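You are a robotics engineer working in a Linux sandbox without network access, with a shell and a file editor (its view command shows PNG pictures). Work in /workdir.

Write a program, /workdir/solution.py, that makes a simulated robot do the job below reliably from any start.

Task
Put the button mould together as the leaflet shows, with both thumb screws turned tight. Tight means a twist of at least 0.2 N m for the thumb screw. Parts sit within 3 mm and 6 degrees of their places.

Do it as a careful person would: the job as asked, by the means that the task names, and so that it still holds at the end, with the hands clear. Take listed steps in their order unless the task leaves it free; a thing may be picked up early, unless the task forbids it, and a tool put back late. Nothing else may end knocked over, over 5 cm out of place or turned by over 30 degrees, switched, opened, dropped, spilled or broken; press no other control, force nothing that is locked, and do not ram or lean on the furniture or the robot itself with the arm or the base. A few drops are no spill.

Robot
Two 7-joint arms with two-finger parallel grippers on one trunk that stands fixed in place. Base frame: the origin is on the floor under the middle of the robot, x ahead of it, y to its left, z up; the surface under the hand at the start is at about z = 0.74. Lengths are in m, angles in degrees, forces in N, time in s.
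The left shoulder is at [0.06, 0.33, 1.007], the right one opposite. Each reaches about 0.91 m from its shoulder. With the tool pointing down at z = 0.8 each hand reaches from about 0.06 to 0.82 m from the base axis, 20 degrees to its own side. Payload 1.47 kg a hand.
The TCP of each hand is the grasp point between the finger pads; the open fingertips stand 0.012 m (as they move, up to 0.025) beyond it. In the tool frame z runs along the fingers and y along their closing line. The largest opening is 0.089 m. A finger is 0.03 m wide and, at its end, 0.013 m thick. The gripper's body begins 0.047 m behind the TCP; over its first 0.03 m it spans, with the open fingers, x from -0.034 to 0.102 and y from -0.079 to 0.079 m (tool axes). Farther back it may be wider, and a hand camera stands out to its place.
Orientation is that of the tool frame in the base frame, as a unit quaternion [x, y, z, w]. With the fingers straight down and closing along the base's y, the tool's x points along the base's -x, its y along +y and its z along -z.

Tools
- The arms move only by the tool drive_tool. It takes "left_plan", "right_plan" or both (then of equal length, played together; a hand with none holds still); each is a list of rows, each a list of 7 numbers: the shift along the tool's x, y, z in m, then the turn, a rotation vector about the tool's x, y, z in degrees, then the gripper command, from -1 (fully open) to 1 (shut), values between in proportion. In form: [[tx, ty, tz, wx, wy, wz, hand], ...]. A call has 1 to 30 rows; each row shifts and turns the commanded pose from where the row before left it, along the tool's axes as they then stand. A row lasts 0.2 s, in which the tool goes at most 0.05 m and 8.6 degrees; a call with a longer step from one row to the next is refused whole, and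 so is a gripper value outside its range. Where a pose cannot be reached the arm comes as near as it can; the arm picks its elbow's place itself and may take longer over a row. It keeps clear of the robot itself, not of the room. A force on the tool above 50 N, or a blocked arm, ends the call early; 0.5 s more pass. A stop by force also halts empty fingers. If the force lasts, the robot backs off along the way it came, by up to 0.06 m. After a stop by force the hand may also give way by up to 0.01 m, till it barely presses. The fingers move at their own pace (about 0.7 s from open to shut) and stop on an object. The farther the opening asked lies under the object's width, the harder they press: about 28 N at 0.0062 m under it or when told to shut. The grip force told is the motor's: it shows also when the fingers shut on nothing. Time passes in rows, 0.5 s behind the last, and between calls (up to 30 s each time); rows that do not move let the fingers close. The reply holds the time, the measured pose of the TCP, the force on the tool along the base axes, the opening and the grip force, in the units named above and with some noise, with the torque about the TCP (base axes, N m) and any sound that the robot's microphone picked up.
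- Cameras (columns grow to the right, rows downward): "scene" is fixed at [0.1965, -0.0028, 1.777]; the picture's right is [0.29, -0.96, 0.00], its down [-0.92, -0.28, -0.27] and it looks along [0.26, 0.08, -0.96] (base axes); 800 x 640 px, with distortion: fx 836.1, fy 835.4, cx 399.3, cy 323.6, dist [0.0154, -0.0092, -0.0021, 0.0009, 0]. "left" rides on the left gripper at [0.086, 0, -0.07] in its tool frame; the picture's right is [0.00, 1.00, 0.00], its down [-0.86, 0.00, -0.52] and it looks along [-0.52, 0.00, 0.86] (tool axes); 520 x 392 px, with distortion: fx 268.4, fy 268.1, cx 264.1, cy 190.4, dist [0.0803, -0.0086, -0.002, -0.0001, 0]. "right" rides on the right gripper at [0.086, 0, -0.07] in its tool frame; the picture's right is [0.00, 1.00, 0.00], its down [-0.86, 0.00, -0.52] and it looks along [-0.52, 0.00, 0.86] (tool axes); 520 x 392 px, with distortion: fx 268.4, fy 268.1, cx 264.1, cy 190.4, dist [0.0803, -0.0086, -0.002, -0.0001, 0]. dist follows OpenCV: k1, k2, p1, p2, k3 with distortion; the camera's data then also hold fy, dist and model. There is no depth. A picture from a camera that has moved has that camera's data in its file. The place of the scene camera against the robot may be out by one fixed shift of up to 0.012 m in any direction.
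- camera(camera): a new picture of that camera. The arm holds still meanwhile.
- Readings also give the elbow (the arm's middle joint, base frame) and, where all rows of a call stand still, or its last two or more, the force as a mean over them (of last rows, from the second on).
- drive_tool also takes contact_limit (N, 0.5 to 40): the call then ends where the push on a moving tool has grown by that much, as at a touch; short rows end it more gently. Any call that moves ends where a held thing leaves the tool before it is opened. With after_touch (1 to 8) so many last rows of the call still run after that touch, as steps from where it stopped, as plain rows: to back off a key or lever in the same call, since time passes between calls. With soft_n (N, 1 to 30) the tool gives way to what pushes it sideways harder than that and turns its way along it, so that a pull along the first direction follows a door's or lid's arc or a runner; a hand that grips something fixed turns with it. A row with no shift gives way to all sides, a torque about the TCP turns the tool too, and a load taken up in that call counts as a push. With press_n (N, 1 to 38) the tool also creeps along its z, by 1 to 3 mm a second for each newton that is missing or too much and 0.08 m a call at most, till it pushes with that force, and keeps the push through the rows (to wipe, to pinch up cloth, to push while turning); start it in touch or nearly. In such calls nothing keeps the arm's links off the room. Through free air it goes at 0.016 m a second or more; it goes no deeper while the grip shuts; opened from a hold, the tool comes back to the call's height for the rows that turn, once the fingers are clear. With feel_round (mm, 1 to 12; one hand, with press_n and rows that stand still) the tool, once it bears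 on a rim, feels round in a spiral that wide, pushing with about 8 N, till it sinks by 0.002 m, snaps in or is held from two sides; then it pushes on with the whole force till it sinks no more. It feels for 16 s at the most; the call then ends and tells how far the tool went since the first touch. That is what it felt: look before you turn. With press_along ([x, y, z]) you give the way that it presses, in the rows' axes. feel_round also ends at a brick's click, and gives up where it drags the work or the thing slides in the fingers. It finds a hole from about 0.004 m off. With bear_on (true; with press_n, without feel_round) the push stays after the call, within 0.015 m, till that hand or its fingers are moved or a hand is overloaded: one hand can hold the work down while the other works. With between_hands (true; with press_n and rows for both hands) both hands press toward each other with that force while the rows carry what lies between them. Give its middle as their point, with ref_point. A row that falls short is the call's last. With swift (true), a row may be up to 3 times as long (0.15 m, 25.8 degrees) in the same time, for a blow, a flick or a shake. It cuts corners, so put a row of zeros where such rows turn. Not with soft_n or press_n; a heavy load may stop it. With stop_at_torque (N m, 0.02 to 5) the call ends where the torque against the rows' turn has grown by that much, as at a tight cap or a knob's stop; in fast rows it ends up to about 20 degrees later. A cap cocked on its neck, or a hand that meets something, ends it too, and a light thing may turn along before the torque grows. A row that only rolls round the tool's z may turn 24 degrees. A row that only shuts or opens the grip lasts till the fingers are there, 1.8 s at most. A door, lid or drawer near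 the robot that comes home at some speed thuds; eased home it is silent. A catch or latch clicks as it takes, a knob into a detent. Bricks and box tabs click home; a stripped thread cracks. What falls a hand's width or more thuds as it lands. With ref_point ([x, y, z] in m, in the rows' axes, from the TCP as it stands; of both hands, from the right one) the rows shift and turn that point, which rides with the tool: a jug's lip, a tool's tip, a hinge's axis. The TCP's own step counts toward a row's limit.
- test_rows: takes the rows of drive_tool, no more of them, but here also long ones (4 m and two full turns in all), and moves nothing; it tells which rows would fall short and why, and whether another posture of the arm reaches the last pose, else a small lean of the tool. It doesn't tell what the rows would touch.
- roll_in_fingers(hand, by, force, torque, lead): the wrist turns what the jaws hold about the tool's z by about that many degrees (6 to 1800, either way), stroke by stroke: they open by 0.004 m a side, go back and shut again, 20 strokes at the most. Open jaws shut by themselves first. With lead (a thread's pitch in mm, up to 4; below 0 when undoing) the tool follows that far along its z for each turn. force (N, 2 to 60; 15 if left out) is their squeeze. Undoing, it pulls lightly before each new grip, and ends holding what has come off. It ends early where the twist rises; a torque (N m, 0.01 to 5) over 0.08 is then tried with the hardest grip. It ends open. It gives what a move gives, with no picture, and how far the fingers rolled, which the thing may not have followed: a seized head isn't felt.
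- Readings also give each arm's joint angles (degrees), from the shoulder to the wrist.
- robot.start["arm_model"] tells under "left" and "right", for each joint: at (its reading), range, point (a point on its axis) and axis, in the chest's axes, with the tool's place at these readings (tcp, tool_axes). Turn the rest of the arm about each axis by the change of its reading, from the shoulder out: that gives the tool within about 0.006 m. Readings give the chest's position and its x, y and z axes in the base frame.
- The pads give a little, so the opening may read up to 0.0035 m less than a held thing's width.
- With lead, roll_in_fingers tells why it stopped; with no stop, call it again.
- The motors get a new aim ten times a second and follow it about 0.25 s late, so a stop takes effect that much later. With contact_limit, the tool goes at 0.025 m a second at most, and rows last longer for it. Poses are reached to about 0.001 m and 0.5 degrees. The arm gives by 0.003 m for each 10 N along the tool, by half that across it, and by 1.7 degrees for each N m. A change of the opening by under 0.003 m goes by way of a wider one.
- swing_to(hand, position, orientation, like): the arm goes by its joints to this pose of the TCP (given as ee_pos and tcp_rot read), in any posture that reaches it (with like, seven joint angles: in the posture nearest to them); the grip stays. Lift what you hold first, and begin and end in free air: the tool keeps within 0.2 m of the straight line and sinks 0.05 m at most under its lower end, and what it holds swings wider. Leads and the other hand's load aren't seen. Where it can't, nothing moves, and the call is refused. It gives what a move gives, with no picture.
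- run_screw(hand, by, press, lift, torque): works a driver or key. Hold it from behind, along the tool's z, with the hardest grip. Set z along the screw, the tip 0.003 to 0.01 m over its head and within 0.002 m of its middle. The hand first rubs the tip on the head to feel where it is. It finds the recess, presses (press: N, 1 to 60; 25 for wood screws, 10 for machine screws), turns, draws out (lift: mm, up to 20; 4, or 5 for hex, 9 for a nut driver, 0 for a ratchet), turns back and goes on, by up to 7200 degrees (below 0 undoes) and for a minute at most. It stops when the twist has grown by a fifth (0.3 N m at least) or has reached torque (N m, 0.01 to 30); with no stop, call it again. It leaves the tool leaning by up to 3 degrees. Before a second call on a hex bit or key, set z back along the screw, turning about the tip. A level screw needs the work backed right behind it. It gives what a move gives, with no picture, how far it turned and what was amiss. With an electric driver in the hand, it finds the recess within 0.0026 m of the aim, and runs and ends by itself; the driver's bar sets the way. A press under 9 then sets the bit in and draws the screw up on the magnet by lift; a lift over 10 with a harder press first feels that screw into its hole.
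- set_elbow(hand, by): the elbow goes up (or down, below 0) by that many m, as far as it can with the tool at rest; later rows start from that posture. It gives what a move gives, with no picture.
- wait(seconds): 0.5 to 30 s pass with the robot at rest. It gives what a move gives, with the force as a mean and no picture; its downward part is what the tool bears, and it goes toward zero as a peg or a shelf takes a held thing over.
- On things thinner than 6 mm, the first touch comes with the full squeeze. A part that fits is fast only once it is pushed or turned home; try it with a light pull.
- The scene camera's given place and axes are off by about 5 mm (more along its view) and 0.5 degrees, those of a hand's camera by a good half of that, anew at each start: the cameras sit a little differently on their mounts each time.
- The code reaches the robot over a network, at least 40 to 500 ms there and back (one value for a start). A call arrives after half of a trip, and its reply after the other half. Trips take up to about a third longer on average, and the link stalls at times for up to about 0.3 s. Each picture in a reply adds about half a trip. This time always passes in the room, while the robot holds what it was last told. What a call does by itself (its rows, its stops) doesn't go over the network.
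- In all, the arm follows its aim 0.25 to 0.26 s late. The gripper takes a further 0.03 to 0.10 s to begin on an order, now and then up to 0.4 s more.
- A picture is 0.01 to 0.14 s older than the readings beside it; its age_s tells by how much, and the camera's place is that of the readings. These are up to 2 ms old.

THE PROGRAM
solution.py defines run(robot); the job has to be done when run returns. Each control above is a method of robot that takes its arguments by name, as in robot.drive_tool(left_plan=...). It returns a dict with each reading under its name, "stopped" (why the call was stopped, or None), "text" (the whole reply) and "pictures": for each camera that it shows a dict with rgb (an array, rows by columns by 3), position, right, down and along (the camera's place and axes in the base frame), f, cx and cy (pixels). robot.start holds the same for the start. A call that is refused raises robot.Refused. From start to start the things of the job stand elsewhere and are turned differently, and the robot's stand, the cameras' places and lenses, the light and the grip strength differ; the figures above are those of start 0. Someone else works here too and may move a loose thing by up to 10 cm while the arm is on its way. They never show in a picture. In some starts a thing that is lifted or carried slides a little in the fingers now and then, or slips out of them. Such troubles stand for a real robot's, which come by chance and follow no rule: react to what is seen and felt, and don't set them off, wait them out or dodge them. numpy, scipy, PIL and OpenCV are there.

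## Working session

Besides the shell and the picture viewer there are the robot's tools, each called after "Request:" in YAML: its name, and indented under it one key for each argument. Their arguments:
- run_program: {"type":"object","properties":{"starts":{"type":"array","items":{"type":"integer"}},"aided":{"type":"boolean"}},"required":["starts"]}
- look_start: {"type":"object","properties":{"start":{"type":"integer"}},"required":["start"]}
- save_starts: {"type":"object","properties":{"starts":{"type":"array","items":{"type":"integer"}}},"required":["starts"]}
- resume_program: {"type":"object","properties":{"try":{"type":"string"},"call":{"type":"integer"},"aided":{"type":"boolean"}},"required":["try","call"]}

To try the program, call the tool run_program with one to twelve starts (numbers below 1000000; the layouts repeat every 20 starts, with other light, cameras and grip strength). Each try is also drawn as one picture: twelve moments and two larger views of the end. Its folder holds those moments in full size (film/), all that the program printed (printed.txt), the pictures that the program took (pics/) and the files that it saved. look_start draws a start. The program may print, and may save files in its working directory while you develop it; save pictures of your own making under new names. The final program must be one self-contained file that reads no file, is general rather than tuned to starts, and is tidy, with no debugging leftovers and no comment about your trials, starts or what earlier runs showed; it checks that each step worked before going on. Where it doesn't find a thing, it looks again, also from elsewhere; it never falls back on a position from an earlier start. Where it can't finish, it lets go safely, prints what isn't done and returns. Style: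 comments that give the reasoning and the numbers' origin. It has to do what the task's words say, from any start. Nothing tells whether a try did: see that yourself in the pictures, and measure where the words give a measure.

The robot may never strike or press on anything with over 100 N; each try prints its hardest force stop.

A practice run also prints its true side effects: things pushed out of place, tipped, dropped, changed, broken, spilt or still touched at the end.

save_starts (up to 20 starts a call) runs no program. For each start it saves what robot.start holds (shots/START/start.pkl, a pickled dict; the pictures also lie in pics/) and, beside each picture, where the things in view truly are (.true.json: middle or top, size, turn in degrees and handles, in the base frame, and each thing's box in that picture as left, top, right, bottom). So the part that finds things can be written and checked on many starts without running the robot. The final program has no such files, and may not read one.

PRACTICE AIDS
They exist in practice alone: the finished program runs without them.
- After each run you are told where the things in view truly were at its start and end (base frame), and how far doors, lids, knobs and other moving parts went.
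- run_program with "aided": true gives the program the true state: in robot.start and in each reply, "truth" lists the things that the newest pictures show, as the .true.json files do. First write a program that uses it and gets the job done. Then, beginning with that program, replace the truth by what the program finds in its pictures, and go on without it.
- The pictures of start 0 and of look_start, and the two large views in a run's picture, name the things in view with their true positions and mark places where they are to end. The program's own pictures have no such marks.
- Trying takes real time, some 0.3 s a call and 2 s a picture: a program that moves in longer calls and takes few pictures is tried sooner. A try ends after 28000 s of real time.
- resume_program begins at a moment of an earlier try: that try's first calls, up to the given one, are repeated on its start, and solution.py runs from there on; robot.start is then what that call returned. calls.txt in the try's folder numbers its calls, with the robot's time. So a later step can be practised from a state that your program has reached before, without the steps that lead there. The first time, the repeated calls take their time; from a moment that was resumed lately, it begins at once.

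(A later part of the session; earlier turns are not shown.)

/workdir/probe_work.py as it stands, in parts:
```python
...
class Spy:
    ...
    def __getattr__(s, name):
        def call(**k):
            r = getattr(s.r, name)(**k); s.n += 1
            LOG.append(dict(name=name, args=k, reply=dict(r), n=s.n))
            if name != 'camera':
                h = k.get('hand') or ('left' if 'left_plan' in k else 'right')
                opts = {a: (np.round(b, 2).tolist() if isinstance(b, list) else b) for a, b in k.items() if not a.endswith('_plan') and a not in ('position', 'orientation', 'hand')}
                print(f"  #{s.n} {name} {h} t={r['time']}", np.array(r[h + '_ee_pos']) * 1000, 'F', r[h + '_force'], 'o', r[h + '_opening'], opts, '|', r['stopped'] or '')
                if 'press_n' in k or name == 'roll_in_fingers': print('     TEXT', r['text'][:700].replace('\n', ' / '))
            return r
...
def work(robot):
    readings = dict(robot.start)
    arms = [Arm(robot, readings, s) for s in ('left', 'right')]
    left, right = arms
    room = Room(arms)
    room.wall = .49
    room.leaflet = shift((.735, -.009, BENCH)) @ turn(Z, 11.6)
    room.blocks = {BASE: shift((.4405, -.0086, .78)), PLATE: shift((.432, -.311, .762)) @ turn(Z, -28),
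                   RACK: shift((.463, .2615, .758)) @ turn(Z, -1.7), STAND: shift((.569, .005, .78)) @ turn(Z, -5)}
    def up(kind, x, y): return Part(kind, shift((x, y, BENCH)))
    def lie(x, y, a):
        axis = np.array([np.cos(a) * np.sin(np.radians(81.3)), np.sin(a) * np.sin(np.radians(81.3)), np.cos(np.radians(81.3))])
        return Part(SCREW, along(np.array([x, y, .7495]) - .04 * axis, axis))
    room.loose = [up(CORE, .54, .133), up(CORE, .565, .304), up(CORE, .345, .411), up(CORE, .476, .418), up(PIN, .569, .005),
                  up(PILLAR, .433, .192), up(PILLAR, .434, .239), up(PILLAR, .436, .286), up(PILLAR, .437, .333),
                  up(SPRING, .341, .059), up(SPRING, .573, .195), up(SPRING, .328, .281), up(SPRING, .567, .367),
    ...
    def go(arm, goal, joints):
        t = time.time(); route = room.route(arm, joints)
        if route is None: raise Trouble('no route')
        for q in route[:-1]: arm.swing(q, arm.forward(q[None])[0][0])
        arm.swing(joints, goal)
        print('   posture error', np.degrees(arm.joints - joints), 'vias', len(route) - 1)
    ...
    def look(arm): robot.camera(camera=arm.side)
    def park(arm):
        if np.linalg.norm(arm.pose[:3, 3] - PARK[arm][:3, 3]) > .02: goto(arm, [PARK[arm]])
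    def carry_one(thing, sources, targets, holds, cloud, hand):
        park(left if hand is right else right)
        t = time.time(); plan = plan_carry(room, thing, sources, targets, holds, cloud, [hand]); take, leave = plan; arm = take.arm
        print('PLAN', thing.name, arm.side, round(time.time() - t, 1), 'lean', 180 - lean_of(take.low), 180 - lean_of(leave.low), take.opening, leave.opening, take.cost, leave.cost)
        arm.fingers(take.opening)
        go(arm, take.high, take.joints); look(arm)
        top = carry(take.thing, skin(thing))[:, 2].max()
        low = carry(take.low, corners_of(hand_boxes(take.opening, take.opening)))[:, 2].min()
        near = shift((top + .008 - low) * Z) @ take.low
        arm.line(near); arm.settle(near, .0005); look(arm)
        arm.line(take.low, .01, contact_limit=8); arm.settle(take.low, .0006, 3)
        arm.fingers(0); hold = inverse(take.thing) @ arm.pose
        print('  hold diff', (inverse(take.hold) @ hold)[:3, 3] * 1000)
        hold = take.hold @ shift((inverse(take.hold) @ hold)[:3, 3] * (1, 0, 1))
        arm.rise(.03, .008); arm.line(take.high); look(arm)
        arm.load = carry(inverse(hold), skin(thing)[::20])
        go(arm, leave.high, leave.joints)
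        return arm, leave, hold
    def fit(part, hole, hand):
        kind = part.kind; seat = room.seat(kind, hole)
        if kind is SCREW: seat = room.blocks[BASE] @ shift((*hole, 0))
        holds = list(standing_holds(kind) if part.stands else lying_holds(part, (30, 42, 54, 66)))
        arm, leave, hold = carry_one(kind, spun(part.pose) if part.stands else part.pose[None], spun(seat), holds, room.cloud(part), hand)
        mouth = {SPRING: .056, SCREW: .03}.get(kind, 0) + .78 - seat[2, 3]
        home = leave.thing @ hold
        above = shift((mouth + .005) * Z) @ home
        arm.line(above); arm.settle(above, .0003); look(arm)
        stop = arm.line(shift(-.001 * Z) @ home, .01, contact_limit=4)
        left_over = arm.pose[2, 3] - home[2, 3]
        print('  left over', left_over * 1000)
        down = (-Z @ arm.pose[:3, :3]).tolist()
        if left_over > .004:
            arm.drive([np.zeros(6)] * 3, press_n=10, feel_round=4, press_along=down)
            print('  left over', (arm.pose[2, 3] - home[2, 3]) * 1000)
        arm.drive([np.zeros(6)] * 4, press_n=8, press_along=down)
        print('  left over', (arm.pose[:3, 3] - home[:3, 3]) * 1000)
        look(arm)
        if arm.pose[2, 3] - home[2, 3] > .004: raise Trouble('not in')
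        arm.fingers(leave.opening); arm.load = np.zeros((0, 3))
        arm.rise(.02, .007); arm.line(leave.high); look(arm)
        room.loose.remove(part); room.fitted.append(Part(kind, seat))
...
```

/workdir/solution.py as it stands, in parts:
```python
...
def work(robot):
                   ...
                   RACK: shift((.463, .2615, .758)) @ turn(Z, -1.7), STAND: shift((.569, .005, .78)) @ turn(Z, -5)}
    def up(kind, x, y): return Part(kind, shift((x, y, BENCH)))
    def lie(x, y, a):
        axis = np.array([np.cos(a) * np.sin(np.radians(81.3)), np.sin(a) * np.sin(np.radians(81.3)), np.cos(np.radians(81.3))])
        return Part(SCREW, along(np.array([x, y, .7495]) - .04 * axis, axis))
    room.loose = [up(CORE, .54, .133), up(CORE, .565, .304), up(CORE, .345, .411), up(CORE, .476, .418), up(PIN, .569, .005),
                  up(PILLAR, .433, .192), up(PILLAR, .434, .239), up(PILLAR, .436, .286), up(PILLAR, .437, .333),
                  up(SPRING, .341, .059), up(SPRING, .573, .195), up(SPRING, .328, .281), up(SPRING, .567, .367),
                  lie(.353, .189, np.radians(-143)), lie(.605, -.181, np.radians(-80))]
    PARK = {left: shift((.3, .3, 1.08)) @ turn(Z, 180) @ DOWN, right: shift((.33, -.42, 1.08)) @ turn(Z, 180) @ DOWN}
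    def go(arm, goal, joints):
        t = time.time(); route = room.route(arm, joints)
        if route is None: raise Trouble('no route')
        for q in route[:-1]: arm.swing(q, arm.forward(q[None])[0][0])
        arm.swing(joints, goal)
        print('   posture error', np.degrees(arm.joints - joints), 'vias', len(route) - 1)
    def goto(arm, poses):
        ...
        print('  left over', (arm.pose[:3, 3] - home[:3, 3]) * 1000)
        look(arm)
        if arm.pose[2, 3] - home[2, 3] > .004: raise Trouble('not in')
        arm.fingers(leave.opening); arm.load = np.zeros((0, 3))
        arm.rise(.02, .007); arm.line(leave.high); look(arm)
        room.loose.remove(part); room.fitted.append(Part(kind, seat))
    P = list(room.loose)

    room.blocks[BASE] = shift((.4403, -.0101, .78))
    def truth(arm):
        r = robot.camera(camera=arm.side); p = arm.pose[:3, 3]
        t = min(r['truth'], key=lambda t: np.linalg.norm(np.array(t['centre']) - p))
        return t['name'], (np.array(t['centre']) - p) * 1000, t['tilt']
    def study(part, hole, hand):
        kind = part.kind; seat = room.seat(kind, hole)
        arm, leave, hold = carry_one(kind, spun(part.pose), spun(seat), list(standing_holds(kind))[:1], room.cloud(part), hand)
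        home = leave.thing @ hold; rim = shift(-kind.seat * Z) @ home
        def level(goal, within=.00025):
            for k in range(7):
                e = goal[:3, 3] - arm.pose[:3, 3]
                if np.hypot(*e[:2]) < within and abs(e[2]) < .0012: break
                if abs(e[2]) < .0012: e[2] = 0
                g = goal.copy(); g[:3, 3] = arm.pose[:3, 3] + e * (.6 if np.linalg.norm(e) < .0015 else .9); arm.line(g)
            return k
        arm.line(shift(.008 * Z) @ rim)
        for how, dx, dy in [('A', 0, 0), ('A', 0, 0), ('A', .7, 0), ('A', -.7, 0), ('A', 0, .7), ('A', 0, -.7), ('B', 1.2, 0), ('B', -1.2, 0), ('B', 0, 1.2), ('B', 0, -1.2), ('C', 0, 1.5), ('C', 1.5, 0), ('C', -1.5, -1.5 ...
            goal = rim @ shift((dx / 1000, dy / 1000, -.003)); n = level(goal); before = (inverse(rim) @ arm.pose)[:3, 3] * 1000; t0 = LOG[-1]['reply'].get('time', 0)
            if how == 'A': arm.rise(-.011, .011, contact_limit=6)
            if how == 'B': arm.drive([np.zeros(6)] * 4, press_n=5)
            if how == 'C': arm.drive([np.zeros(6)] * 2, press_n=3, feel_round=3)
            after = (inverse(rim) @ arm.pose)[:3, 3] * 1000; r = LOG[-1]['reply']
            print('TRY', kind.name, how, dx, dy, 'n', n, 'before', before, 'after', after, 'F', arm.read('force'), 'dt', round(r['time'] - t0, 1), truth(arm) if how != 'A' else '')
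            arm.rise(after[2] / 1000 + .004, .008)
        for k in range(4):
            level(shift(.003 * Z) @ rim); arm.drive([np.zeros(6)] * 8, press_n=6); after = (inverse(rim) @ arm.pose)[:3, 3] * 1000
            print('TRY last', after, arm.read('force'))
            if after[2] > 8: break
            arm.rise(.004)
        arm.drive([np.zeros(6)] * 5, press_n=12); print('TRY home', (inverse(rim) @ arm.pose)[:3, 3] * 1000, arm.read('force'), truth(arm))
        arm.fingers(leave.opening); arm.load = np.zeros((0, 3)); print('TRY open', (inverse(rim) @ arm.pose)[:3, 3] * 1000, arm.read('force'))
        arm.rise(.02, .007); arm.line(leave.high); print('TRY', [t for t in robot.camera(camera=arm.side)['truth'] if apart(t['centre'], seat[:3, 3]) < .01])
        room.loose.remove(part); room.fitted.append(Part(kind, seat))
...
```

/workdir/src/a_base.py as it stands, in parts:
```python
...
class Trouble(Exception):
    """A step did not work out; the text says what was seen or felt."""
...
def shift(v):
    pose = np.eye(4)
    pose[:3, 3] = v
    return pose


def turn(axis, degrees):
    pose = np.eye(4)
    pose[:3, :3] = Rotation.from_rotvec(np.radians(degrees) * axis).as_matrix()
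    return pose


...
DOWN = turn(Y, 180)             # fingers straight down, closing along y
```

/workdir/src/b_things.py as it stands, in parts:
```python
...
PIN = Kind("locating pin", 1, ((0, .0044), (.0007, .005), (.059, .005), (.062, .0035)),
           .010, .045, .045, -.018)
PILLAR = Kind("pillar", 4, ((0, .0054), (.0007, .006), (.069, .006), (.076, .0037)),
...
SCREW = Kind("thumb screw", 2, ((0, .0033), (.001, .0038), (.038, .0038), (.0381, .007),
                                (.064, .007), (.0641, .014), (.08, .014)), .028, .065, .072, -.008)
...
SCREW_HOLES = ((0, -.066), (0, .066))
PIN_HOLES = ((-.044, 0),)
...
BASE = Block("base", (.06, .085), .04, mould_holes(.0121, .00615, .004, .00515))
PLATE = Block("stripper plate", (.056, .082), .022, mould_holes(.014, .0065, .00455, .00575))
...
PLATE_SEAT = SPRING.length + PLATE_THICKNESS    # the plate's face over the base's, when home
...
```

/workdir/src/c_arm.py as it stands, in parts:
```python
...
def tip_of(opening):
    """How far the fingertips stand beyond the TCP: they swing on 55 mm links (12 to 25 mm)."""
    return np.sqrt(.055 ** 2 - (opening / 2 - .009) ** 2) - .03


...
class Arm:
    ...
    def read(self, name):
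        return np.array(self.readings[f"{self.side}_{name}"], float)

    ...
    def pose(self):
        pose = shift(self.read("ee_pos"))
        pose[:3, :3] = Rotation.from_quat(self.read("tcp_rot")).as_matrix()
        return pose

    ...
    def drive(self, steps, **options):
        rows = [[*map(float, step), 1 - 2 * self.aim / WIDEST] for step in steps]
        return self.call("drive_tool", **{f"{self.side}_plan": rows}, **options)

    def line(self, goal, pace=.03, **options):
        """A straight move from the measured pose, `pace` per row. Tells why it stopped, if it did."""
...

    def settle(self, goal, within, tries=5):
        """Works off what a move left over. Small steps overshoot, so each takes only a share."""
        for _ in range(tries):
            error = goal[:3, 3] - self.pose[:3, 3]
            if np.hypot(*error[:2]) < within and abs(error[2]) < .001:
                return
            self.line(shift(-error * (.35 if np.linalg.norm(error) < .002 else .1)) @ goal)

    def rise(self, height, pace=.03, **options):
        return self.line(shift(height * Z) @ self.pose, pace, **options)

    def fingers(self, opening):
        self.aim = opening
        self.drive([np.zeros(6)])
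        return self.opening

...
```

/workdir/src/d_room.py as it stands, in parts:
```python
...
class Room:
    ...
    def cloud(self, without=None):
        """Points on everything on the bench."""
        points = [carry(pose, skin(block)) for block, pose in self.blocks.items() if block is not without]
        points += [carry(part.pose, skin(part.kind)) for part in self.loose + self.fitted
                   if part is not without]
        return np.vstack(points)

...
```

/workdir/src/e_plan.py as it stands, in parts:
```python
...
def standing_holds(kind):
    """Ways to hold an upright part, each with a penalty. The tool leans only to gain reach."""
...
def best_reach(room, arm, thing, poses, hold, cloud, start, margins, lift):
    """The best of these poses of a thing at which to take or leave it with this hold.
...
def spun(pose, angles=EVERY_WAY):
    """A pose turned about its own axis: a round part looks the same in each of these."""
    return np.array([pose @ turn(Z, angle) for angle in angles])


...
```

Request:
run_program:
  starts: [0]
  aided: true

```text
start 0: the program ran to its end; ended at 509 s after 425 calls; force stops 0; side effects: none; picture: runs/007_start0/film.png
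truly, at the start (base frame, m): guide pillar middle [0.437, 0.333, 0.778], turned 88.0 degrees; copper core middle [0.345, 0.411, 0.773], turned 32.0 degrees; die spring middle [0.567, 0.367, 0.751], turned -17.0 degrees; guide pillar middle [0.436, 0.286, 0.778], turned 88.0 degrees; copper core middle [0.476, 0.418, 0.773], turned 136.0 degrees; die spring middle [0.341, 0.059, 0.751], turned -76.0 degrees; guide pillar middle [0.434, 0.239, 0.778], turned 88.0 degrees; copper core middle [0.565, 0.304, 0.773], turned 81.0 degrees; die spring middle [0.573, 0.195, 0.751], turned -153.0 degrees; guide pillar middle [0.433, 0.192, 0.778], turned 88.0 degrees; copper core middle [0.54, 0.133, 0.773], turned 44.0 degrees; die spring middle [0.328, 0.281, 0.751], turned 146.0 degrees; brass locating pin middle [0.569, 0.005, 0.771], turned 85.0 degrees; stripper plate middle [0.432, -0.311, 0.777], turned -118.0 degrees; thumb screw middle [0.353, 0.189, 0.75], turned -53.0 degrees; thumb screw middle [0.605, -0.181, 0.75], turned 10.0 degrees
truly, at the end (base frame, m): guide pillar middle [0.437, 0.333, 0.778], turned 88.0 degrees; copper core middle [0.345, 0.411, 0.773], turned 32.0 degrees; die spring middle [0.567, 0.367, 0.751], turned -17.0 degrees; guide pillar middle [0.436, 0.286, 0.778], turned 88.0 degrees; copper core middle [0.476, 0.418, 0.773], turned 136.0 degrees; die spring middle [0.341, 0.059, 0.751], turned -76.0 degrees; guide pillar middle [0.434, 0.239, 0.778], turned 88.0 degrees; copper core middle [0.565, 0.304, 0.773], turned 81.0 degrees; die spring middle [0.573, 0.195, 0.751], turned -153.0 degrees; guide pillar middle [0.4, 0.056, 0.798], turned 72.0 degrees; copper core middle [0.464, -0.04, 0.793], turned 30.0 degrees; die spring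 middle [0.328, 0.281, 0.751], turned 146.0 degrees; brass locating pin middle [0.396, -0.01, 0.791], turned 97.0 degrees; stripper plate middle [0.432, -0.311, 0.777], turned -118.0 degrees; thumb screw middle [0.352, 0.191, 0.75], turned -53.0 degrees; thumb screw middle [0.605, -0.181, 0.75], turned 10.0 degrees
, 1.7] o 0.0101 {'press_n': 3, 'feel_round': 3} | stopped in row 2 (right hand): it sank and bears again, or is held from two sides; the commanded pose is now the measured one
TRY locating pin C 1.5 0 n 6 before [ 1.96  0.09 -2.3 ] after [ 0.68 -0.33 19.9 ] F [ 0.3 -0.6  1.7] dt 7.1 ('brass locating pin', array([ -0.5,  -0.9, -38.3]), 0)
  #406 drive_tool right t=484.4 [397.   -8.7 854.4] F [0.4, 0.1, 0.6] o 0.0101 {} | 
  #407 drive_tool right t=485.3 [395.   -9.3 852. ] F [0.3, -0.3, -1.2] o 0.0101 {} | 
  #408 drive_tool right t=486.2 [394.3 -10.6 852.1] F [-1.6, -1.4, -1.0] o 0.0101 {} | 
  #409 drive_tool right t=492.0 [395.5  -9.7 829.3] F [-0.7, -1.7, 1.7] o 0.0101 {'press_n': 3, 'feel_round': 3} | stopped in row 2 (right hand): it sank and bears again, or is held from two sides; the commanded pose is now the measured one
TRY locating pin C -1.5 -1.5 n 2 before [-1.72 -1.48 -2.9 ] after [-0.34 -0.89 19.9 ] F [-0.7 -1.7  1.7] dt 5.8 ('brass locating pin', array([  0.5,  -0.3, -38.3]), 1)
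  #411 drive_tool right t=493.7 [395.8  -9.9 854.3] F [0.2, 0.3, -1.6] o 0.0101 {} | 
  #412 drive_tool right t=494.6 [396.6  -9.5 852.5] F [0.2, -0.3, 0.0] o 0.0101 {} | 
  #413 drive_tool right t=495.5 [396.   -9.8 851.9] F [0.9, 0.0, 0.3] o 0.0101 {} | 
  #414 drive_tool right t=496.4 [395.9  -9.7 851.9] F [0.0, 0.1, -0.7] o 0.0101 {} | 
  #415 drive_tool right t=497.5 [396.1 -10.  851.8] F [0.3, -0.5, 0.0] o 0.0101 {} | 
  #416 drive_tool right t=498.4 [396.9  -9.3 851.6] F [0.6, -0.6, -0.3] o 0.0101 {} | 
  #417 drive_tool right t=499.4 [395.9 -10.6 851.3] F [0.1, -0.2, -0.5] o 0.0101 {} | 
  #418 drive_tool right t=500.2 [396.9 -10.5 852.1] F [-1.4, -0.2, -0.5] o 0.0101 {} | 
  #419 drive_tool right t=502.6 [396.6  -9.8 832.7] F [1.4, -0.2, -0.1] o 0.0101 {'press_n': 6} | 
TRY last [ 0.13  0.11 16.5 ] [ 1.4 -0.2 -0.1]
  #420 drive_tool right t=504.3 [397.1  -8.6 829.1] F [-2.0, -2.0, 10.1] o 0.0101 {'press_n': 12} | 
TRY home [ 1.42 -0.06 20.1 ] [-2.  -2.  10.1] ('brass locating pin', array([ -0.1,  -0.4, -38.1]), 1)
  #422 drive_tool right t=506.2 [397.1  -8.7 829.2] F [0.1, 0.6, 0.3] o 0.0178 {} | 
TRY open [ 1.33 -0.01 20.  ] [0.1 0.6 0.3]
  #423 drive_tool right t=507.5 [396.6  -9.3 843.2] F [-0.5, 0.5, 0.1] o 0.0178 {} | 
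  #424 drive_tool right t=509.0 [395.8  -9.  934.4] F [-0.3, 0.0, 0.9] o 0.0178 {} | 
TRY [{'name': 'brass locating pin', 'centre': [0.396, -0.01, 0.791], 'size': [0.01, 0.01, 0.062], 'yaw': 97.0, 'tilt': 0, 'foot_top_z': [0.76, 0.822]}]
```

```bash
cd /workdir; grep 'TRY\|hold diff\|Error\|Trouble' runs/007_start0/printed.txt | cut -c1-260
```

```text
  hold diff [ 0.57  0.28 -1.18]
TRY core A 0 0 n 6 before [-0.03  0.08 -2.9 ] after [-0.05  0.3   8.3 ] F [ 0.1 -0.4 -3.3] dt 1.2 
TRY core A 0 0 n 6 before [ 0.14  0.98 -1.9 ] after [-0.05  0.3   1.6 ] F [-1.1 -0.5 -1.5] dt 1.3 
TRY core A 0.7 0 n 3 before [ 0.79 -0.14 -3.8 ] after [ 0.12 -0.18  7.  ] F [-0.7 -0.2 -3.3] dt 1.2 
TRY core A -0.7 0 n 2 before [-0.53  0.14 -2.4 ] after [-0.24 -0.16  6.5 ] F [ 0.1 -0.2 -1.7] dt 1.2 
TRY core A 0 0.7 n 6 before [-0.3   2.35 -3.4 ] after [-0.48  0.86  8.4 ] F [-2.8  1.1 -2.2] dt 1.2 
TRY core A 0 -0.7 n 6 before [ 0.43 -1.73 -3.  ] after [-0.22 -0.61  7.7 ] F [ 1.4  0.4 -3.7] dt 1.1 
TRY core B 1.2 0 n 6 before [ 1.68 -0.09 -3.6 ] after [ 0.61 -0.24  4.1 ] F [ 0.3 -2.  -1.9] dt 1.5 ('copper core', array([  0.5,   0.2, -23.9]), 0)
TRY core B -1.2 0 n 6 before [-0.55 -1.03 -2.8 ] after [-1.06  0.06  1.5 ] F [-2.9  4.5  4.1] dt 1.5 ('copper core', array([  0.4,   0.5, -23.5]), 0)
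TRY core B 0 1.2 n 6 before [-0.57  0.81 -3.6 ] after [-1.19  1.49 -0.1 ] F [-1.   0.7  3.8] dt 1.5 ('copper core', array([  0.1,  -0.1, -24.1]), 1)
TRY core B 0 -1.2 n 5 before [-0.02 -0.95 -2.5 ] after [-0.03 -0.73  4.5 ] F [ 2.5  1.  -2.2] dt 1.5 ('copper core', array([ -0.4,   0. , -23.5]), 0)
TRY core C 0 1.5 n 2 before [ 0.16  1.34 -3.6 ] after [ 0.56 -0.16 19.7 ] F [-0.1 -0.5 -1.4] dt 7.9 ('copper core', array([  0.4,   0.2, -23.3]), 0)
TRY core C 1.5 0 n 6 before [ 1.62  0.22 -2.3 ] after [ 0.35 -0.39 19.9 ] F [ 1.3 -1.1 -2. ] dt 5.4 ('copper core', array([  0.5,  -0.5, -23.1]), 0)
TRY core C -1.5 -1.5 n 6 before [-1.83 -2.   -2.4 ] after [-0.23 -0.38 19.7 ] F [ 1.   0.1 -2. ] dt 6.8 ('copper core', array([  0.2,   0. , -23.3]), 1)
TRY last [ 0.07 -0.1  18.3 ] [ 0.4 -1.4 -3. ]
TRY home [-0.77  0.35 19.9 ] [-3.4  2.3  8.9] ('copper core', array([  0.3,   0.1, -23.1]), 1)
TRY open [-0.72  0.26 19.6 ] [-0.1 -0.4  0.7]
TRY [{'name': 'copper core', 'centre': [0.464, -0.04, 0.793], 'size': [0.027, 0.027, 0.067], 'yaw': 30.0, 'tilt': 0, 'foot_top_z': [0.76, 0.827]}]
  hold diff [ 0.14 -0.28  0.52]
TRY pillar A 0 0 n 6 before [-0.59 -0.03 -3.1 ] after [ 0.15 -0.3   6.9 ] F [ 0.4 -0.5 -0.3] dt 1.2 
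TRY pillar A 0 0 n 6 before [ 0.3  -0.56 -2.2 ] after [ 0.49 -0.1   8.3 ] F [ 0.  -0.2 -0.8] dt 1.2 
TRY pillar A 0.7 0 n 6 before [ 0.87  0.24 -3.5 ] after [0.48 0.13 6.9 ] F [-0.4  0.4 -0.9] dt 1.1 
TRY pillar A -0.7 0 n 6 before [-0.03 -0.4  -3.2 ] after [-0.14 -0.    7.7 ] F [ 0.   0.1 -0.7] dt 1.1 
TRY pillar A 0 0.7 n 6 before [-0.14 -0.   -2.5 ] after [ 0.31 -0.78  8.2 ] F [ 0.8 -0.7  0.1] dt 1.2 
TRY pillar A 0 -0.7 n 6 before [ 0.31 -0.78 -3.2 ] after [ 0.21 -0.61  8.2 ] F [ 0.4 -0.7 -0.9] dt 1.2 
TRY pillar B 1.2 0 n 1 before [ 1.12 -0.19 -3.1 ] after [ 0.81 -0.26  4.9 ] F [ 0.3  0.2 -0.1] dt 1.5 ('guide pillar', array([  0.4,   0.4, -31.5]), 0)
TRY pillar B -1.2 0 n 6 before [-1.54  0.23 -2.  ] after [-1.59  0.32  0.5 ] F [-1.6  1.5  6.8] dt 1.6 ('guide pillar', array([ -0.3,   0.2, -31.9]), 0)
TRY pillar B 0 1.2 n 6 before [-0.29  0.26 -3.5 ] after [0.02 0.32 4.1 ] F [-0.8 -0.4 -2.4] dt 1.5 ('guide pillar', array([  0.5,  -0.2, -31.3]), 0)
TRY pillar B 0 -1.2 n 6 before [-0.52 -1.95 -3.7 ] after [-0.04 -0.98  3.7 ] F [ 2.3  0.5 -1. ] dt 1.6 ('guide pillar', array([  0.6,   0.5, -31.7]), 0)
TRY pillar C 0 1.5 n 2 before [-0.06  1.66 -3.3 ] after [ 0.45  0.57 20.1 ] F [-0.6 -0.4  1.1] dt 7.8 ('guide pillar', array([ -0.5,   0.3, -31.3]), 1)
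TRY pillar C 1.5 0 n 6 before [ 1.67  0.47 -4.4 ] after [ 0.44 -0.01 19.9 ] F [-0.4 -1.  -0.4] dt 21.5 ('guide pillar', array([  0. ,   0.6, -31.5]), 1)
TRY pillar C -1.5 -1.5 n 2 before [-1.49 -1.47 -3.5 ] after [ 0.03  0.1  20.3 ] F [-0.4 -0.1  0.3] dt 10.0 ('guide pillar', array([ -0.3,  -0.1, -31.1]), 1)
TRY last [-0.82  0.18  0.1 ] [-0.7  0.   3. ]
TRY last [ 0.44 -0.01  1.2 ] [-1.6  1.4  4.1]
TRY last [1.05 0.34 4.9 ] [-1.1 -0.7 -0.1]
TRY last [0.19 0.42 1.4 ] [-2.8  2.1  6.9]
TRY home [ 0.41  0.44 18.5 ] [-0.3  0.2 -1.1] ('guide pillar', array([ -0.4,  -0.6, -30.9]), 0)
TRY open [ 0.55  0.4  18.8 ] [0.2 0.3 0. ]
TRY [{'name': 'guide pillar', 'centre': [0.4, 0.056, 0.798], 'size': [0.012, 0.012, 0.076], 'yaw': 72.0, 'tilt': 0, 'foot_top_z': [0.76, 0.836]}]
  hold diff [ 0.28 -0.42  0.65]
TRY locating pin A 0 0 n 6 before [ 0.39 -0.04 -3.2 ] after [0.43 0.63 7.7 ] F [-2.7  0.6  0.1] dt 1.2 
TRY locating pin A 0 0 n 6 before [-0.98  0.4  -2.2 ] after [-0.99  0.18  8.4 ] F [ 0.3  2.1 -1.2] dt 1.2 
TRY locating pin A 0.7 0 n 3 before [ 0.57  0.08 -2.6 ] after [-0.5  -0.57  8.9 ] F [-0.5  0.6 -0.7] dt 1.2 
TRY locating pin A -0.7 0 n 3 before [-0.74 -0.2  -3.2 ] after [-0.64 -0.02  7.3 ] F [0.2 0.2 0.4] dt 1.2 
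TRY locating pin A 0 0.7 n 1 before [-0.12  0.48 -3.3 ] after [-0.39  0.41  7.5 ] F [-0.2  0.2 -0.1] dt 1.1 
TRY locating pin A 0 -0.7 n 6 before [ 0.43 -0.76 -3.2 ] after [-0.24 -0.72  6.8 ] F [ 2.  -0.3  0.3] dt 1.2 
TRY locating pin B 1.2 0 n 6 before [ 0.46  0.49 -3.1 ] after [ 0.73 -0.24  1.  ] F [-1.9 -2.2  6.1] dt 1.6 ('brass locating pin', array([  0.4,   0.1, -38.2]), 0)
TRY locating pin B -1.2 0 n 6 before [-1.15 -0.31 -3.5 ] after [-0.87 -0.01  4.6 ] F [ 0.3  2.7 -0.3] dt 1.5 ('brass locating pin', array([  0. ,  -0.4, -38.6]), 1)
TRY locating pin B 0 1.2 n 6 before [ 0.35  0.9  -3.5 ] after [0.26 0.15 1.4 ] F [-1.2 -1.4  4.8] dt 1.5 ('brass locating pin', array([ -0.7,  -0.3, -38.8]), 1)
TRY locating pin B 0 -1.2 n 5 before [-0.13 -1.13 -3.1 ] after [ 0.07 -0.78  4.8 ] F [-0.4 -0.1  0.4] dt 1.5 ('brass locating pin', array([  0.2,  -0.6, -38.4]), 1)
TRY locating pin C 0 1.5 n 6 before [ 0.   0.3 -3.5] after [ 0.05  0.38 20.  ] F [-0.4 -0.3  1.1] dt 6.2 ('brass locating pin', array([ -0.8,   0. , -38.2]), 0)
TRY locating pin C 1.5 0 n 6 before [ 1.96  0.09 -2.3 ] after [ 0.68 -0.33 19.9 ] F [ 0.3 -0.6  1.7] dt 7.1 ('brass locating pin', array([ -0.5,  -0.9, -38.3]), 0)
TRY locating pin C -1.5 -1.5 n 2 before [-1.72 -1.48 -2.9 ] after [-0.34 -0.89 19.9 ] F [-0.7 -1.7  1.7] dt 5.8 ('brass locating pin', array([  0.5,  -0.3, -38.3]), 1)
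TRY last [ 0.13  0.11 16.5 ] [ 1.4 -0.2 -0.1]
TRY home [ 1.42 -0.06 20.1 ] [-2.  -2.  10.1] ('brass locating pin', array([ -0.1,  -0.4, -38.1]), 1)
TRY open [ 1.33 -0.01 20.  ] [0.1 0.6 0.3]
TRY [{'name': 'brass locating pin', 'centre': [0.396, -0.01, 0.791], 'size': [0.01, 0.01, 0.062], 'yaw': 97.0, 'tilt': 0, 'foot_top_z': [0.76, 0.822]}]
```

```bash
cd /workdir; sed -i 's/.010, .045, .045, -.018)/.010, .046, .045, -.020)/' src/b_things.py
python3 - <<'EOF'
s=open('src/c_arm.py').read()
old=s[s.index('    def settle('):s.index('    def rise(')]
new='''    def settle(self, goal, within=.0006, tries=3):
        """Works off what a move left over. Small steps overshoot, so each takes only a share."""
        for _ in range(tries):
            error = goal[:3, 3] - self.pose[:3, 3]
            if np.hypot(*error[:2]) < within and abs(error[2]) < .0012:
                return
            self.line(shift(-error * (.4 if np.linalg.norm(error) < .0015 else .15)) @ goal)

'''
open('src/c_arm.py','w').write(s.replace(old,new))
p=open('probe_work.py').read()
p=p.replace('shift((.4405, -.0086, .78))','shift((.4403, -.0101, .78))').replace('press_n=10, feel_round=4','press_n=3, feel_round=3').replace('arm.settle(above, .0003)','arm.settle(above)').replace('arm.settle(near, .0005)','arm.settle(near)').replace('arm.settle(take.low, .0006, 3)','arm.settle(take.low, .001, 2)').replace("r['text'][:700]","r['text'][660:]")
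open('probe_work.py','w').write(p)
steps='''
    for part, hole in zip(P[:4], [(.024, -.031), (.024, .031), (-.024, -.031), (-.024, .031)]): fit(part, hole, left)
    fit(P[4], PIN_HOLES[0], right)
    for part, hole in zip(P[5:9], [(.04, -.066), (-.04, -.066), (.04, .066), (-.04, .066)]): fit(part, hole, left)
    for part, hole in zip(P[9:13], [(.04, -.066), (-.04, -.066), (.04, .066), (-.04, .066)]): fit(part, hole, left)
    holds = [(0, shift((.01 + tip_of(.007)) * Z) @ turn(Z, a) @ DOWN) for a in (0, 180)]
    seat = room.blocks[BASE] @ shift(PLATE_SEAT * Z)
    arm, leave, hold = carry_one(PLATE, room.blocks[PLATE][None], seat[None], holds, room.cloud(PLATE), right)
    home = seat @ hold; above = shift(.04 * Z) @ home
    arm.line(above); arm.settle(above); look(arm)
    arm.line(shift(-.001 * Z) @ home, .01, contact_limit=5)
    print('  left over', (arm.pose[:3, 3] - home[:3, 3]) * 1000); look(arm)
    if arm.pose[2, 3] - home[2, 3] > .004: arm.drive([np.zeros(6)] * 2, press_n=3, feel_round=3)
    print('  left over', (arm.pose[:3, 3] - home[:3, 3]) * 1000); look(arm)
    if arm.pose[2, 3] - home[2, 3] > .004: raise Trouble('plate not down')
    arm.fingers(leave.opening); arm.load = np.zeros((0, 3)); arm.rise(.02, .007); arm.line(leave.high); look(arm)
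    room.blocks[PLATE] = seat
    for part, hole in zip(P[13:][::-1], SCREW_HOLES):
        fit(part, hole, right)
        arm = right; seat = room.fitted[-1].pose
        reach = best_reach(room, arm, SCREW, spun(seat), next(standing_holds(SCREW))[1], room.cloud(room.fitted[-1]), arm.joints, (.007,), .1)
        arm.fingers(reach.opening); go(arm, reach.high, reach.joints); look(arm)
        near = shift(.025 * Z) @ reach.low; arm.line(near); arm.settle(near); look(arm)
        arm.line(reach.low, .01, contact_limit=6); arm.settle(reach.low)
        for k in range(4):
            r = arm.call('roll_in_fingers', hand=arm.side, by=1440, lead=1.25, torque=.3, force=15); look(arm)
            if r['stopped']: break
        arm.fingers(reach.opening); arm.line(reach.high); look(arm)
    park(right)
'''
src=''.join(open('src/'+f).read() for f in ['a_base.py','b_things.py','c_arm.py','d_room.py','e_plan.py'])
src+=open('probe_work.py').read().replace('    STEPS',steps).replace('A1','np.radians(-143)').replace('A2','np.radians(-80)')
open('solution.py','w').write(src)
EOF
python3 -c "import solution"
```

```text
(no output)
```

Request:
run_program:
  starts: [0]
  aided: true

```text
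start 0: the program ran to its end; ended at 654 s after 409 calls; force stops 0; side effects: mould stop1 is still touched; picture: runs/008_start0/film.png
truly, at the start (base frame, m): guide pillar middle [0.437, 0.333, 0.778], turned 88.0 degrees; copper core middle [0.345, 0.411, 0.773], turned 32.0 degrees; die spring middle [0.567, 0.367, 0.751], turned -17.0 degrees; guide pillar middle [0.436, 0.286, 0.778], turned 88.0 degrees; copper core middle [0.476, 0.418, 0.773], turned 136.0 degrees; die spring middle [0.341, 0.059, 0.751], turned -76.0 degrees; guide pillar middle [0.434, 0.239, 0.778], turned 88.0 degrees; copper core middle [0.565, 0.304, 0.773], turned 81.0 degrees; die spring middle [0.573, 0.195, 0.751], turned -153.0 degrees; guide pillar middle [0.433, 0.192, 0.778], turned 88.0 degrees; copper core middle [0.54, 0.133, 0.773], turned 44.0 degrees; die spring middle [0.328, 0.281, 0.751], turned 146.0 degrees; brass locating pin middle [0.569, 0.005, 0.771], turned 85.0 degrees; stripper plate middle [0.432, -0.311, 0.777], turned -118.0 degrees; thumb screw middle [0.353, 0.189, 0.75], turned -53.0 degrees; thumb screw middle [0.605, -0.181, 0.75], turned 10.0 degrees
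truly, at the end (base frame, m): guide pillar middle [0.4, 0.056, 0.798], turned 59.0 degrees; copper core middle [0.416, -0.04, 0.793], turned -103.0 degrees; die spring middle [0.401, 0.056, 0.791], turned -61.0 degrees; guide pillar middle [0.48, 0.056, 0.798], turned 45.0 degrees; copper core middle [0.416, 0.021, 0.793], turned 77.0 degrees; guide pillar middle [0.4, -0.076, 0.798], turned 11.0 degrees; copper core middle [0.464, 0.021, 0.793], turned 51.0 degrees; guide pillar middle [0.48, -0.076, 0.798], turned 58.0 degrees; copper core middle [0.464, -0.041, 0.793], turned 29.0 degrees; die spring middle [0.481, 0.056, 0.791], turned 116.0 degrees; brass locating pin middle [0.396, -0.01, 0.791], turned 130.0 degrees; stripper plate middle [0.44, -0.01, 0.824], turned -90.0 degrees; thumb screw middle [0.356, 0.189, 0.869], turned -51.0 degrees; thumb screw middle [0.44, -0.076, 0.812], turned -144.0 degrees; parts block middle [0.463, 0.262, 0.749], turned -92.0 degrees; mould block middle [0.451, -0.01, 0.76], turned -90.0 degrees
.96, 12.0, 124.87, -36.48, 23.6, -123.17]} | 
   posture error [-0.87  0.04  0.9  -0.07 -0.22  0.1  -0.13] vias 0
  #399 drive_tool right t=643.5 [323.5 169.4 805.8] F [0.1, -0.3, -0.4] o 0.0496 {} | 
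  #400 drive_tool right t=644.4 [325.4 167.9 804. ] F [0.1, 0.2, -0.4] o 0.0496 {} | 
  #402 drive_tool right t=646.7 [326.6 166.7 773.1] F [-0.6, -0.1, -0.3] o 0.0496 {'contact_limit': 8} | 
  #403 drive_tool right t=647.6 [325.6 169.1 773.4] F [0.9, 0.0, -0.4] o 0.0496 {} | 
  #404 drive_tool right t=648.6 [324.8 168.5 772.3] F [-0.2, 0.2, 0.4] o 0.0496 {} | 
  #405 drive_tool right t=649.9 [324.7 168.7 772.5] F [0.3, 0.4, 0.9] o 0.0276 {} | 
  hold diff [0.13 0.82 0.37]
  #406 drive_tool right t=651.4 [323.  166.7 803.4] F [-0.1, 0.0, -0.9] o 0.0276 {} | 
  #407 drive_tool right t=652.9 [327.  166.8 892.2] F [-0.1, 0.3, -0.7] o 0.0276 {} | 
Traceback (most recent call last):
  File "solution.py", line 627, in run
    try: work(robot)
         ~~~~^^^^^^^
  File "solution.py", line 721, in work
    fit(part, hole, right)
    ~~~^^^^^^^^^^^^^^^^^^^
  File "solution.py", line 683, in fit
    arm, leave, hold = carry_one(kind, spun(part.pose) if part.stands else part.pose[None], spun(seat), holds, room.cloud(part), hand)
                       ~~~~~~~~~^^^^^^^^^^^^^^^^^^^^^^^^^^^^^^^^^^^^^^^^^^^^^^^^^^^^^^^^^^^^^^^^^^^^^^^^^^^^^^^^^^^^^^^^^^^^^^^^^^^^^^
  File "solution.py", line 677, in carry_one
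    go(arm, leave.high, leave.joints)
    ~~^^^^^^^^^^^^^^^^^^^^^^^^^^^^^^^
  File "solution.py", line 653, in go
    arm.swing(joints, goal)
    ~~~~~~~~~^^^^^^^^^^^^^^
  File "solution.py", line 372, in swing
    return self.call("swing_to", hand=self.side, position=goal[:3, 3].tolist(),
           ~~~~~~~~~^^^^^^^^^^^^^^^^^^^^^^^^^^^^^^^^^^^^^^^^^^^^^^^^^^^^^^^^^^^
  File "solution.py", line 333, in call
    reply = getattr(self.robot, control)(**arguments)
  File "solution.py", line 615, in call
    r = getattr(s.r, name)(**k); s.n += 1
Refused: it found no way there; nothing moved
```

```bash
cd /workdir; grep 'PLAN\|left over\|Error\|Trouble\|feel_round' runs/008_start0/printed.txt | cut -c1-170 | tail -70
```

```text
PLAN core left 0.7 lean 0.0 0.0 0.049 0.035 0.42273226569499645 0.09034412883059545
  left over 0.0
  left over [-0.17 -0.58  0.  ]
PLAN core left 0.6 lean 0.0 0.0 0.049 0.035 0.16225027809096454 0.1021661308910074
  left over -0.09999999999998899
  left over [ 0.68 -0.11 -0.2 ]
PLAN core left 1.6 lean 0.0 0.0 0.049 0.035 1.6195105784890336 0.6081056644223485
  left over -0.19999999999997797
  left over [-0.92  0.68 -0.3 ]
PLAN core left 1.9 lean 15.0 15.0 0.049 0.035 1.0559134861459358 0.30517270439031097
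  left over -0.19999999999997797
  left over [ 0.06  0.56 -0.2 ]
PLAN locating pin right 3.0 lean 0.0 0.0 0.032 0.018000000000000002 0.38222029057515705 1.4684471341871075
  left over -0.19999999999997797
  left over [ 0.6   1.24 -0.3 ]
PLAN pillar left 1.2 lean 0.0 0.0 0.034 0.02 0.24287104754046732 0.2919657751892828
  left over -0.10000000000010001
  left over [ 0.65 -0.05 -0.1 ]
PLAN pillar left 0.9 lean 0.0 0.0 0.034 0.02 0.2443318323452325 0.284557026569937
  left over -0.10000000000010001
  left over [ 0.4  -0.05 -0.1 ]
PLAN pillar left 1.3 lean 0.0 0.0 0.034 0.02 0.2326249687402682 0.19694980116123117
  left over 0.19999999999997797
  left over [-0.3   0.48  0.2 ]
PLAN pillar left 0.9 lean 0.0 0.0 0.034 0.02 0.18811944169018427 0.16280664649270235
  left over 0.09999999999998899
  left over [0.1  0.37 0.  ]
PLAN spring left 1.7 lean 0.0 0.0 0.043 0.029 0.22571924223044013 1.0376174538328764
  left over 0.09999999999998899
  left over [0.5  0.68 0.  ]
PLAN spring left 1.3 lean 0.0 0.0 0.043 0.029 0.1353800217130801 0.8446688830666129
  left over -0.09999999999998899
  left over [-0.09 -0.84 -0.1 ]
PLAN spring left 1.1 lean 0.0 0.0 0.043 0.029 0.45179769839876216 1.0470367651191823
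  left over -0.40000000000006697
  left over [ 1.2   0.02 -0.4 ]
PLAN spring left 1.0 lean 0.0 0.0 0.043 0.029 0.3744009460481275 0.937259515327125
  left over -0.39999999999995595
  left over [ 0.8  -0.23 -0.5 ]
PLAN stripper plate right 0.2 lean 0.0 0.0 0.028999999999999998 0.015 0.2780962130530717 0.21798418085711657
  left over [ 0.39 -0.5   0.3 ]
  left over [ 0.39 -0.5   0.3 ]
PLAN thumb screw right 3.1 lean 27.299999999999983 54.0 0.05 0.036000000000000004 0.8130804600065213 0.7186930038805359
  left over -1.0252150976020058
  left over [ 0.34  0.6  -1.13]
PLAN thumb screw right 1.0 lean 27.299999999999983 54.0 0.05 0.036000000000000004 2.121980018960881 0.5275563583962358
```

```bash
cd /workdir; grep -n 'PLAN stripper' runs/008_start0/printed.txt; sed -n '/PLAN stripper/,/Traceback/p' runs/008_start0/printed.txt | cut -c1-420 | sed 's/the commanded pose.*//' | grep -v 'posture error'
```

```text
342:PLAN stripper plate right 0.2 lean 0.0 0.0 0.028999999999999998 0.015 0.2780962130530717 0.21798418085711657
PLAN stripper plate right 0.2 lean 0.0 0.0 0.028999999999999998 0.015 0.2780962130530717 0.21798418085711657
  #325 drive_tool right t=414.2 [ 330.  -419.6 1080.6] F [-0.2, 0.1, 0.0] o 0.0288 {} | 
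  #326 swing_to right t=416.0 [ 432.3 -311.   907.3] F [-0.7, 0.3, -0.1] o 0.0288 {'like': [2.88, -14.26, 0.0, 142.21, -0.0, 52.05, 30.9]} | 
  #328 drive_tool right t=417.7 [ 431.6 -309.5  833.4] F [-0.6, -0.1, -0.1] o 0.0288 {} | 
  #329 drive_tool right t=418.6 [ 432.5 -310.7  831. ] F [-0.5, -0.3, 0.3] o 0.0288 {} | 
  #331 drive_tool right t=421.0 [ 431.5 -311.9  797.3] F [-0.6, -0.1, -0.6] o 0.0288 {'contact_limit': 8} | 
  #332 drive_tool right t=421.9 [ 432.2 -311.7  796.5] F [0.7, -0.2, -0.7] o 0.0288 {} | 
  #333 drive_tool right t=423.0 [ 432.2 -311.7  796.5] F [1.1, 0.1, 0.0] o 0.0079 {} | 
  hold diff [0.51 0.52 0.22]
  #334 drive_tool right t=424.5 [ 432.1 -311.6  826.5] F [0.2, -1.1, -4.3] o 0.0079 {} | 
  #335 drive_tool right t=425.8 [ 430.9 -311.3  909.8] F [-0.6, -0.2, -4.3] o 0.0079 {} | 
  #337 swing_to right t=427.9 [440.   -9.1 944.6] F [0.3, 0.5, -3.3] o 0.0079 {'like': [40.04, 6.34, 0.0, 113.13, -0.0, 60.54, 40.06]} | 
  #338 drive_tool right t=429.3 [439.8 -10.8 885.6] F [-0.3, 0.4, -3.3] o 0.0079 {} | 
  #339 drive_tool right t=430.2 [441.1 -10.  883. ] F [0.5, -1.1, -3.6] o 0.0079 {} | 
  #340 drive_tool right t=431.1 [440.1  -9.8 883.9] F [0.1, -1.0, -1.9] o 0.0079 {} | 
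  #341 drive_tool right t=432.0 [442.1 -10.5 885. ] F [-0.7, -0.1, -4.2] o 0.0079 {} | 
  #343 drive_tool right t=434.6 [441.2 -10.6 844.8] F [-0.7, 3.0, -1.7] o 0.0079 {'contact_limit': 5} | 
  left over [ 0.39 -0.5   0.3 ]
  left over [ 0.39 -0.5   0.3 ]
  #346 drive_tool right t=436.4 [441.2 -12.2 844.1] F [0.1, -0.1, 0.2] o 0.015 {} | 
  #347 drive_tool right t=437.7 [442.3 -10.9 865.1] F [0.6, -0.4, -0.2] o 0.015 {} | 
  #348 drive_tool right t=439.0 [439.1  -6.9 944.2] F [0.5, 0.2, -0.5] o 0.015 {} | 
PLAN thumb screw right 3.1 lean 27.299999999999983 54.0 0.05 0.036000000000000004 0.8130804600065213 0.7186930038805359
  #350 drive_tool right t=443.6 [439.5  -6.8 944.2] F [0.1, -0.1, 0.1] o 0.0497 {} | 
  #351 swing_to right t=445.2 [ 610.7 -215.2  893.5] F [-0.7, -1.0, -0.5] o 0.0497 {'like': [1.97, 24.49, 0.0, 99.01, 30.33, 64.08, 66.65]} | 
  #353 drive_tool right t=447.0 [ 611.  -214.1  801.8] F [0.6, 0.5, -0.2] o 0.0497 {} | 
  #354 drive_tool right t=447.9 [ 610.9 -215.2  805.7] F [1.0, -0.6, 0.8] o 0.0497 {} | 
  #355 drive_tool right t=448.9 [ 611.1 -215.   805.7] F [-0.5, -0.3, 1.1] o 0.0497 {} | 
  #356 drive_tool right t=449.8 [ 611.8 -216.3  805.5] F [0.8, 0.6, 0.1] o 0.0497 {} | 
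  #358 drive_tool right t=452.2 [ 612.5 -216.3  773.2] F [0.2, -0.6, 0.0] o 0.0497 {'contact_limit': 8} | 
  #359 drive_tool right t=453.1 [ 611.  -214.4  772.3] F [-0.6, -0.9, 0.3] o 0.0497 {} | 
  #360 drive_tool right t=454.9 [ 611.6 -215.   772.6] F [0.1, 0.0, 0.9] o 0.028 {} | 
  hold diff [-0.09 -0.6   0.37]
  #361 drive_tool right t=456.4 [ 610.3 -215.3  802.5] F [0.0, 0.5, -0.9] o 0.028 {} | 
  #362 drive_tool right t=457.9 [ 608.7 -215.   896. ] F [-0.1, 0.6, -1.3] o 0.028 {} | 
  #364 swing_to right t=459.9 [ 449.6 -120.4  990.5] F [-0.3, 0.1, -1.3] o 0.028 {'like': [15.78, -6.02, 12.0, 119.66, 1.36, 66.24, 66.5]} | 
  #365 swing_to right t=463.2 [424.4 -84.8 958.5] F [0.3, 0.5, -1.1] o 0.028 {'like': [27.85, -17.96, 12.0, 168.22, 12.95, -24.49, -3.35]} | 
  #366 drive_tool right t=464.7 [425.9 -84.9 891. ] F [-0.9, 0.6, -1.4] o 0.028 {} | 
  #367 drive_tool right t=465.6 [424.5 -84.4 892.7] F [-0.2, 0.4, -0.5] o 0.028 {} | 
  #368 drive_tool right t=466.5 [424.7 -85.8 893.3] F [0.2, 0.5, -0.8] o 0.028 {} | 
  #369 drive_tool right t=467.4 [424.6 -84.6 892.7] F [-0.6, 0.0, -0.5] o 0.028 {} | 
  #371 drive_tool right t=470.2 [425.4 -84.3 856.7] F [0.3, 0.0, -0.1] o 0.028 {'contact_limit': 4} | stopped in row 4 (right hand): the force on the tool changed by as much as was asked; 
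  left over -1.0252150976020058
  #372 drive_tool right t=471.7 [425.4 -84.3 856.6] F [-3.6, -2.9, 6.6] o 0.028 {'press_n': 8, 'press_along': [-0.81, 0.0, 0.59]} | 
     TEXT , -0.2688, 1.2792] / right joints allow a turn about the tool's z of: [270.0, -180.0] / chest position: [-0.0003, 0.0001, 1.0071] / chest axes: [[1.0, 0.0, 0.0002], [0.0, 1.0, 0.0], [-0.0002, 0.0, 1.0]]
  left over [ 0.34  0.6  -1.13]
  #374 drive_tool right t=473.6 [425.4 -84.3 856.7] F [0.3, -0.4, -0.3] o 0.0352 {} | 
  #375 drive_tool right t=474.9 [426.5 -82.9 872.9] F [-0.7, -0.2, -0.2] o 0.0352 {} | 
  #376 drive_tool right t=476.2 [423.  -84.3 957.1] F [-0.4, 0.1, 0.1] o 0.0352 {} | 
  #378 drive_tool right t=478.2 [423.2 -84.2 957.1] F [0.6, -0.2, -0.1] o 0.0413 {} | 
  #379 swing_to right t=480.8 [440.7 -76.8 970.1] F [0.0, -0.1, -0.2] o 0.0413 {'like': [33.69, -2.32, 0.0, 119.16, -0.0, 63.17, 3.72]} | 
  #381 drive_tool right t=482.4 [439.8 -75.2 893.2] F [0.2, -1.1, 0.3] o 0.0413 {} | 
  #382 drive_tool right t=483.4 [441.2 -75.7 895.4] F [-0.1, 0.7, -0.3] o 0.0413 {} | 
  #383 drive_tool right t=484.3 [439.9 -75.7 895.3] F [-0.7, 0.5, -0.4] o 0.0413 {} | 
  #385 drive_tool right t=486.3 [440.3 -76.1 871.2] F [0.1, -0.1, -0.2] o 0.0413 {'contact_limit': 6} | 
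  #386 drive_tool right t=487.3 [440.2 -76.2 870.3] F [0.1, -0.5, -1.1] o 0.0413 {} | 
  #387 roll_in_fingers right t=548.9 [440.2 -76.1 867.1] F [-0.5, -0.6, 0.7] o 0.042 {'by': 1440, 'lead': 1.25, 'torque': 0.3, 'force': 15} | 
     TEXT 9, 1.2938] / chest position: [-0.0001, 0.0001, 1.0071] / chest axes: [[1.0, 0.0, 0.0], [0.0, 1.0, 0.0], [0.0, 0.0, 1.0]] / fingers rolled: 1050.0 / strokes: 7
  #389 roll_in_fingers right t=609.0 [440.2 -75.  864.3] F [0.4, 0.4, 0.5] o 0.042 {'by': 1440, 'lead': 1.25, 'torque': 0.3, 'force': 15} | 
     TEXT 2938] / chest position: [-0.0001, 0.0001, 1.0071] / chest axes: [[1.0, 0.0, 0.0], [0.0, 1.0, 0.0], [0.0, 0.0, 1.0]] / fingers rolled: 900.0 / strokes: 6
  #391 roll_in_fingers right t=632.8 [440.3 -75.8 864. ] F [-0.3, -0.4, 0.5] o 0.0428 {'by': 1440, 'lead': 1.25, 'torque': 0.3, 'force': 15} | the twist at the wrist rose to the torque asked for
     TEXT 8, 1.2914] / chest position: [-0.0001, 0.0001, 1.0071] / chest axes: [[1.0, 0.0, 0.0], [0.0, 1.0, 0.0], [0.0, 0.0, 1.0]] / fingers rolled: 110.0 / strokes: 3 / stopped: the twist at the wrist rose to the torque asked for
  #393 drive_tool right t=634.1 [440.3 -75.8 864. ] F [-0.5, 0.1, 0.2] o 0.0428 {} | 
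  #394 drive_tool right t=636.0 [441.1 -77.9 970.5] F [1.0, -1.0, 0.2] o 0.0428 {} | 
PLAN thumb screw right 1.0 lean 27.299999999999983 54.0 0.05 0.036000000000000004 2.121980018960881 0.5275563583962358
  #396 drive_tool right t=638.5 [441.1 -78.  970.1] F [-0.2, -0.3, -0.1] o 0.0496 {} | 
  #397 swing_to right t=641.8 [325.1 167.9 894.3] F [1.1, -0.2, -1.1] o 0.0496 {'like': [51.47, 10.96, 12.0, 124.87, -36.48, 23.6, -123.17]} | 
  #399 drive_tool right t=643.5 [323.5 169.4 805.8] F [0.1, -0.3, -0.4] o 0.0496 {} | 
  #400 drive_tool right t=644.4 [325.4 167.9 804. ] F [0.1, 0.2, -0.4] o 0.0496 {} | 
  #402 drive_tool right t=646.7 [326.6 166.7 773.1] F [-0.6, -0.1, -0.3] o 0.0496 {'contact_limit': 8} | 
  #403 drive_tool right t=647.6 [325.6 169.1 773.4] F [0.9, 0.0, -0.4] o 0.0496 {} | 
  #404 drive_tool right t=648.6 [324.8 168.5 772.3] F [-0.2, 0.2, 0.4] o 0.0496 {} | 
  #405 drive_tool right t=649.9 [324.7 168.7 772.5] F [0.3, 0.4, 0.9] o 0.0276 {} | 
  hold diff [0.13 0.82 0.37]
  #406 drive_tool right t=651.4 [323.  166.7 803.4] F [-0.1, 0.0, -0.9] o 0.0276 {} | 
  #407 drive_tool right t=652.9 [327.  166.8 892.2] F [-0.1, 0.3, -0.7] o 0.0276 {} | 
Traceback (most recent call last):
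```

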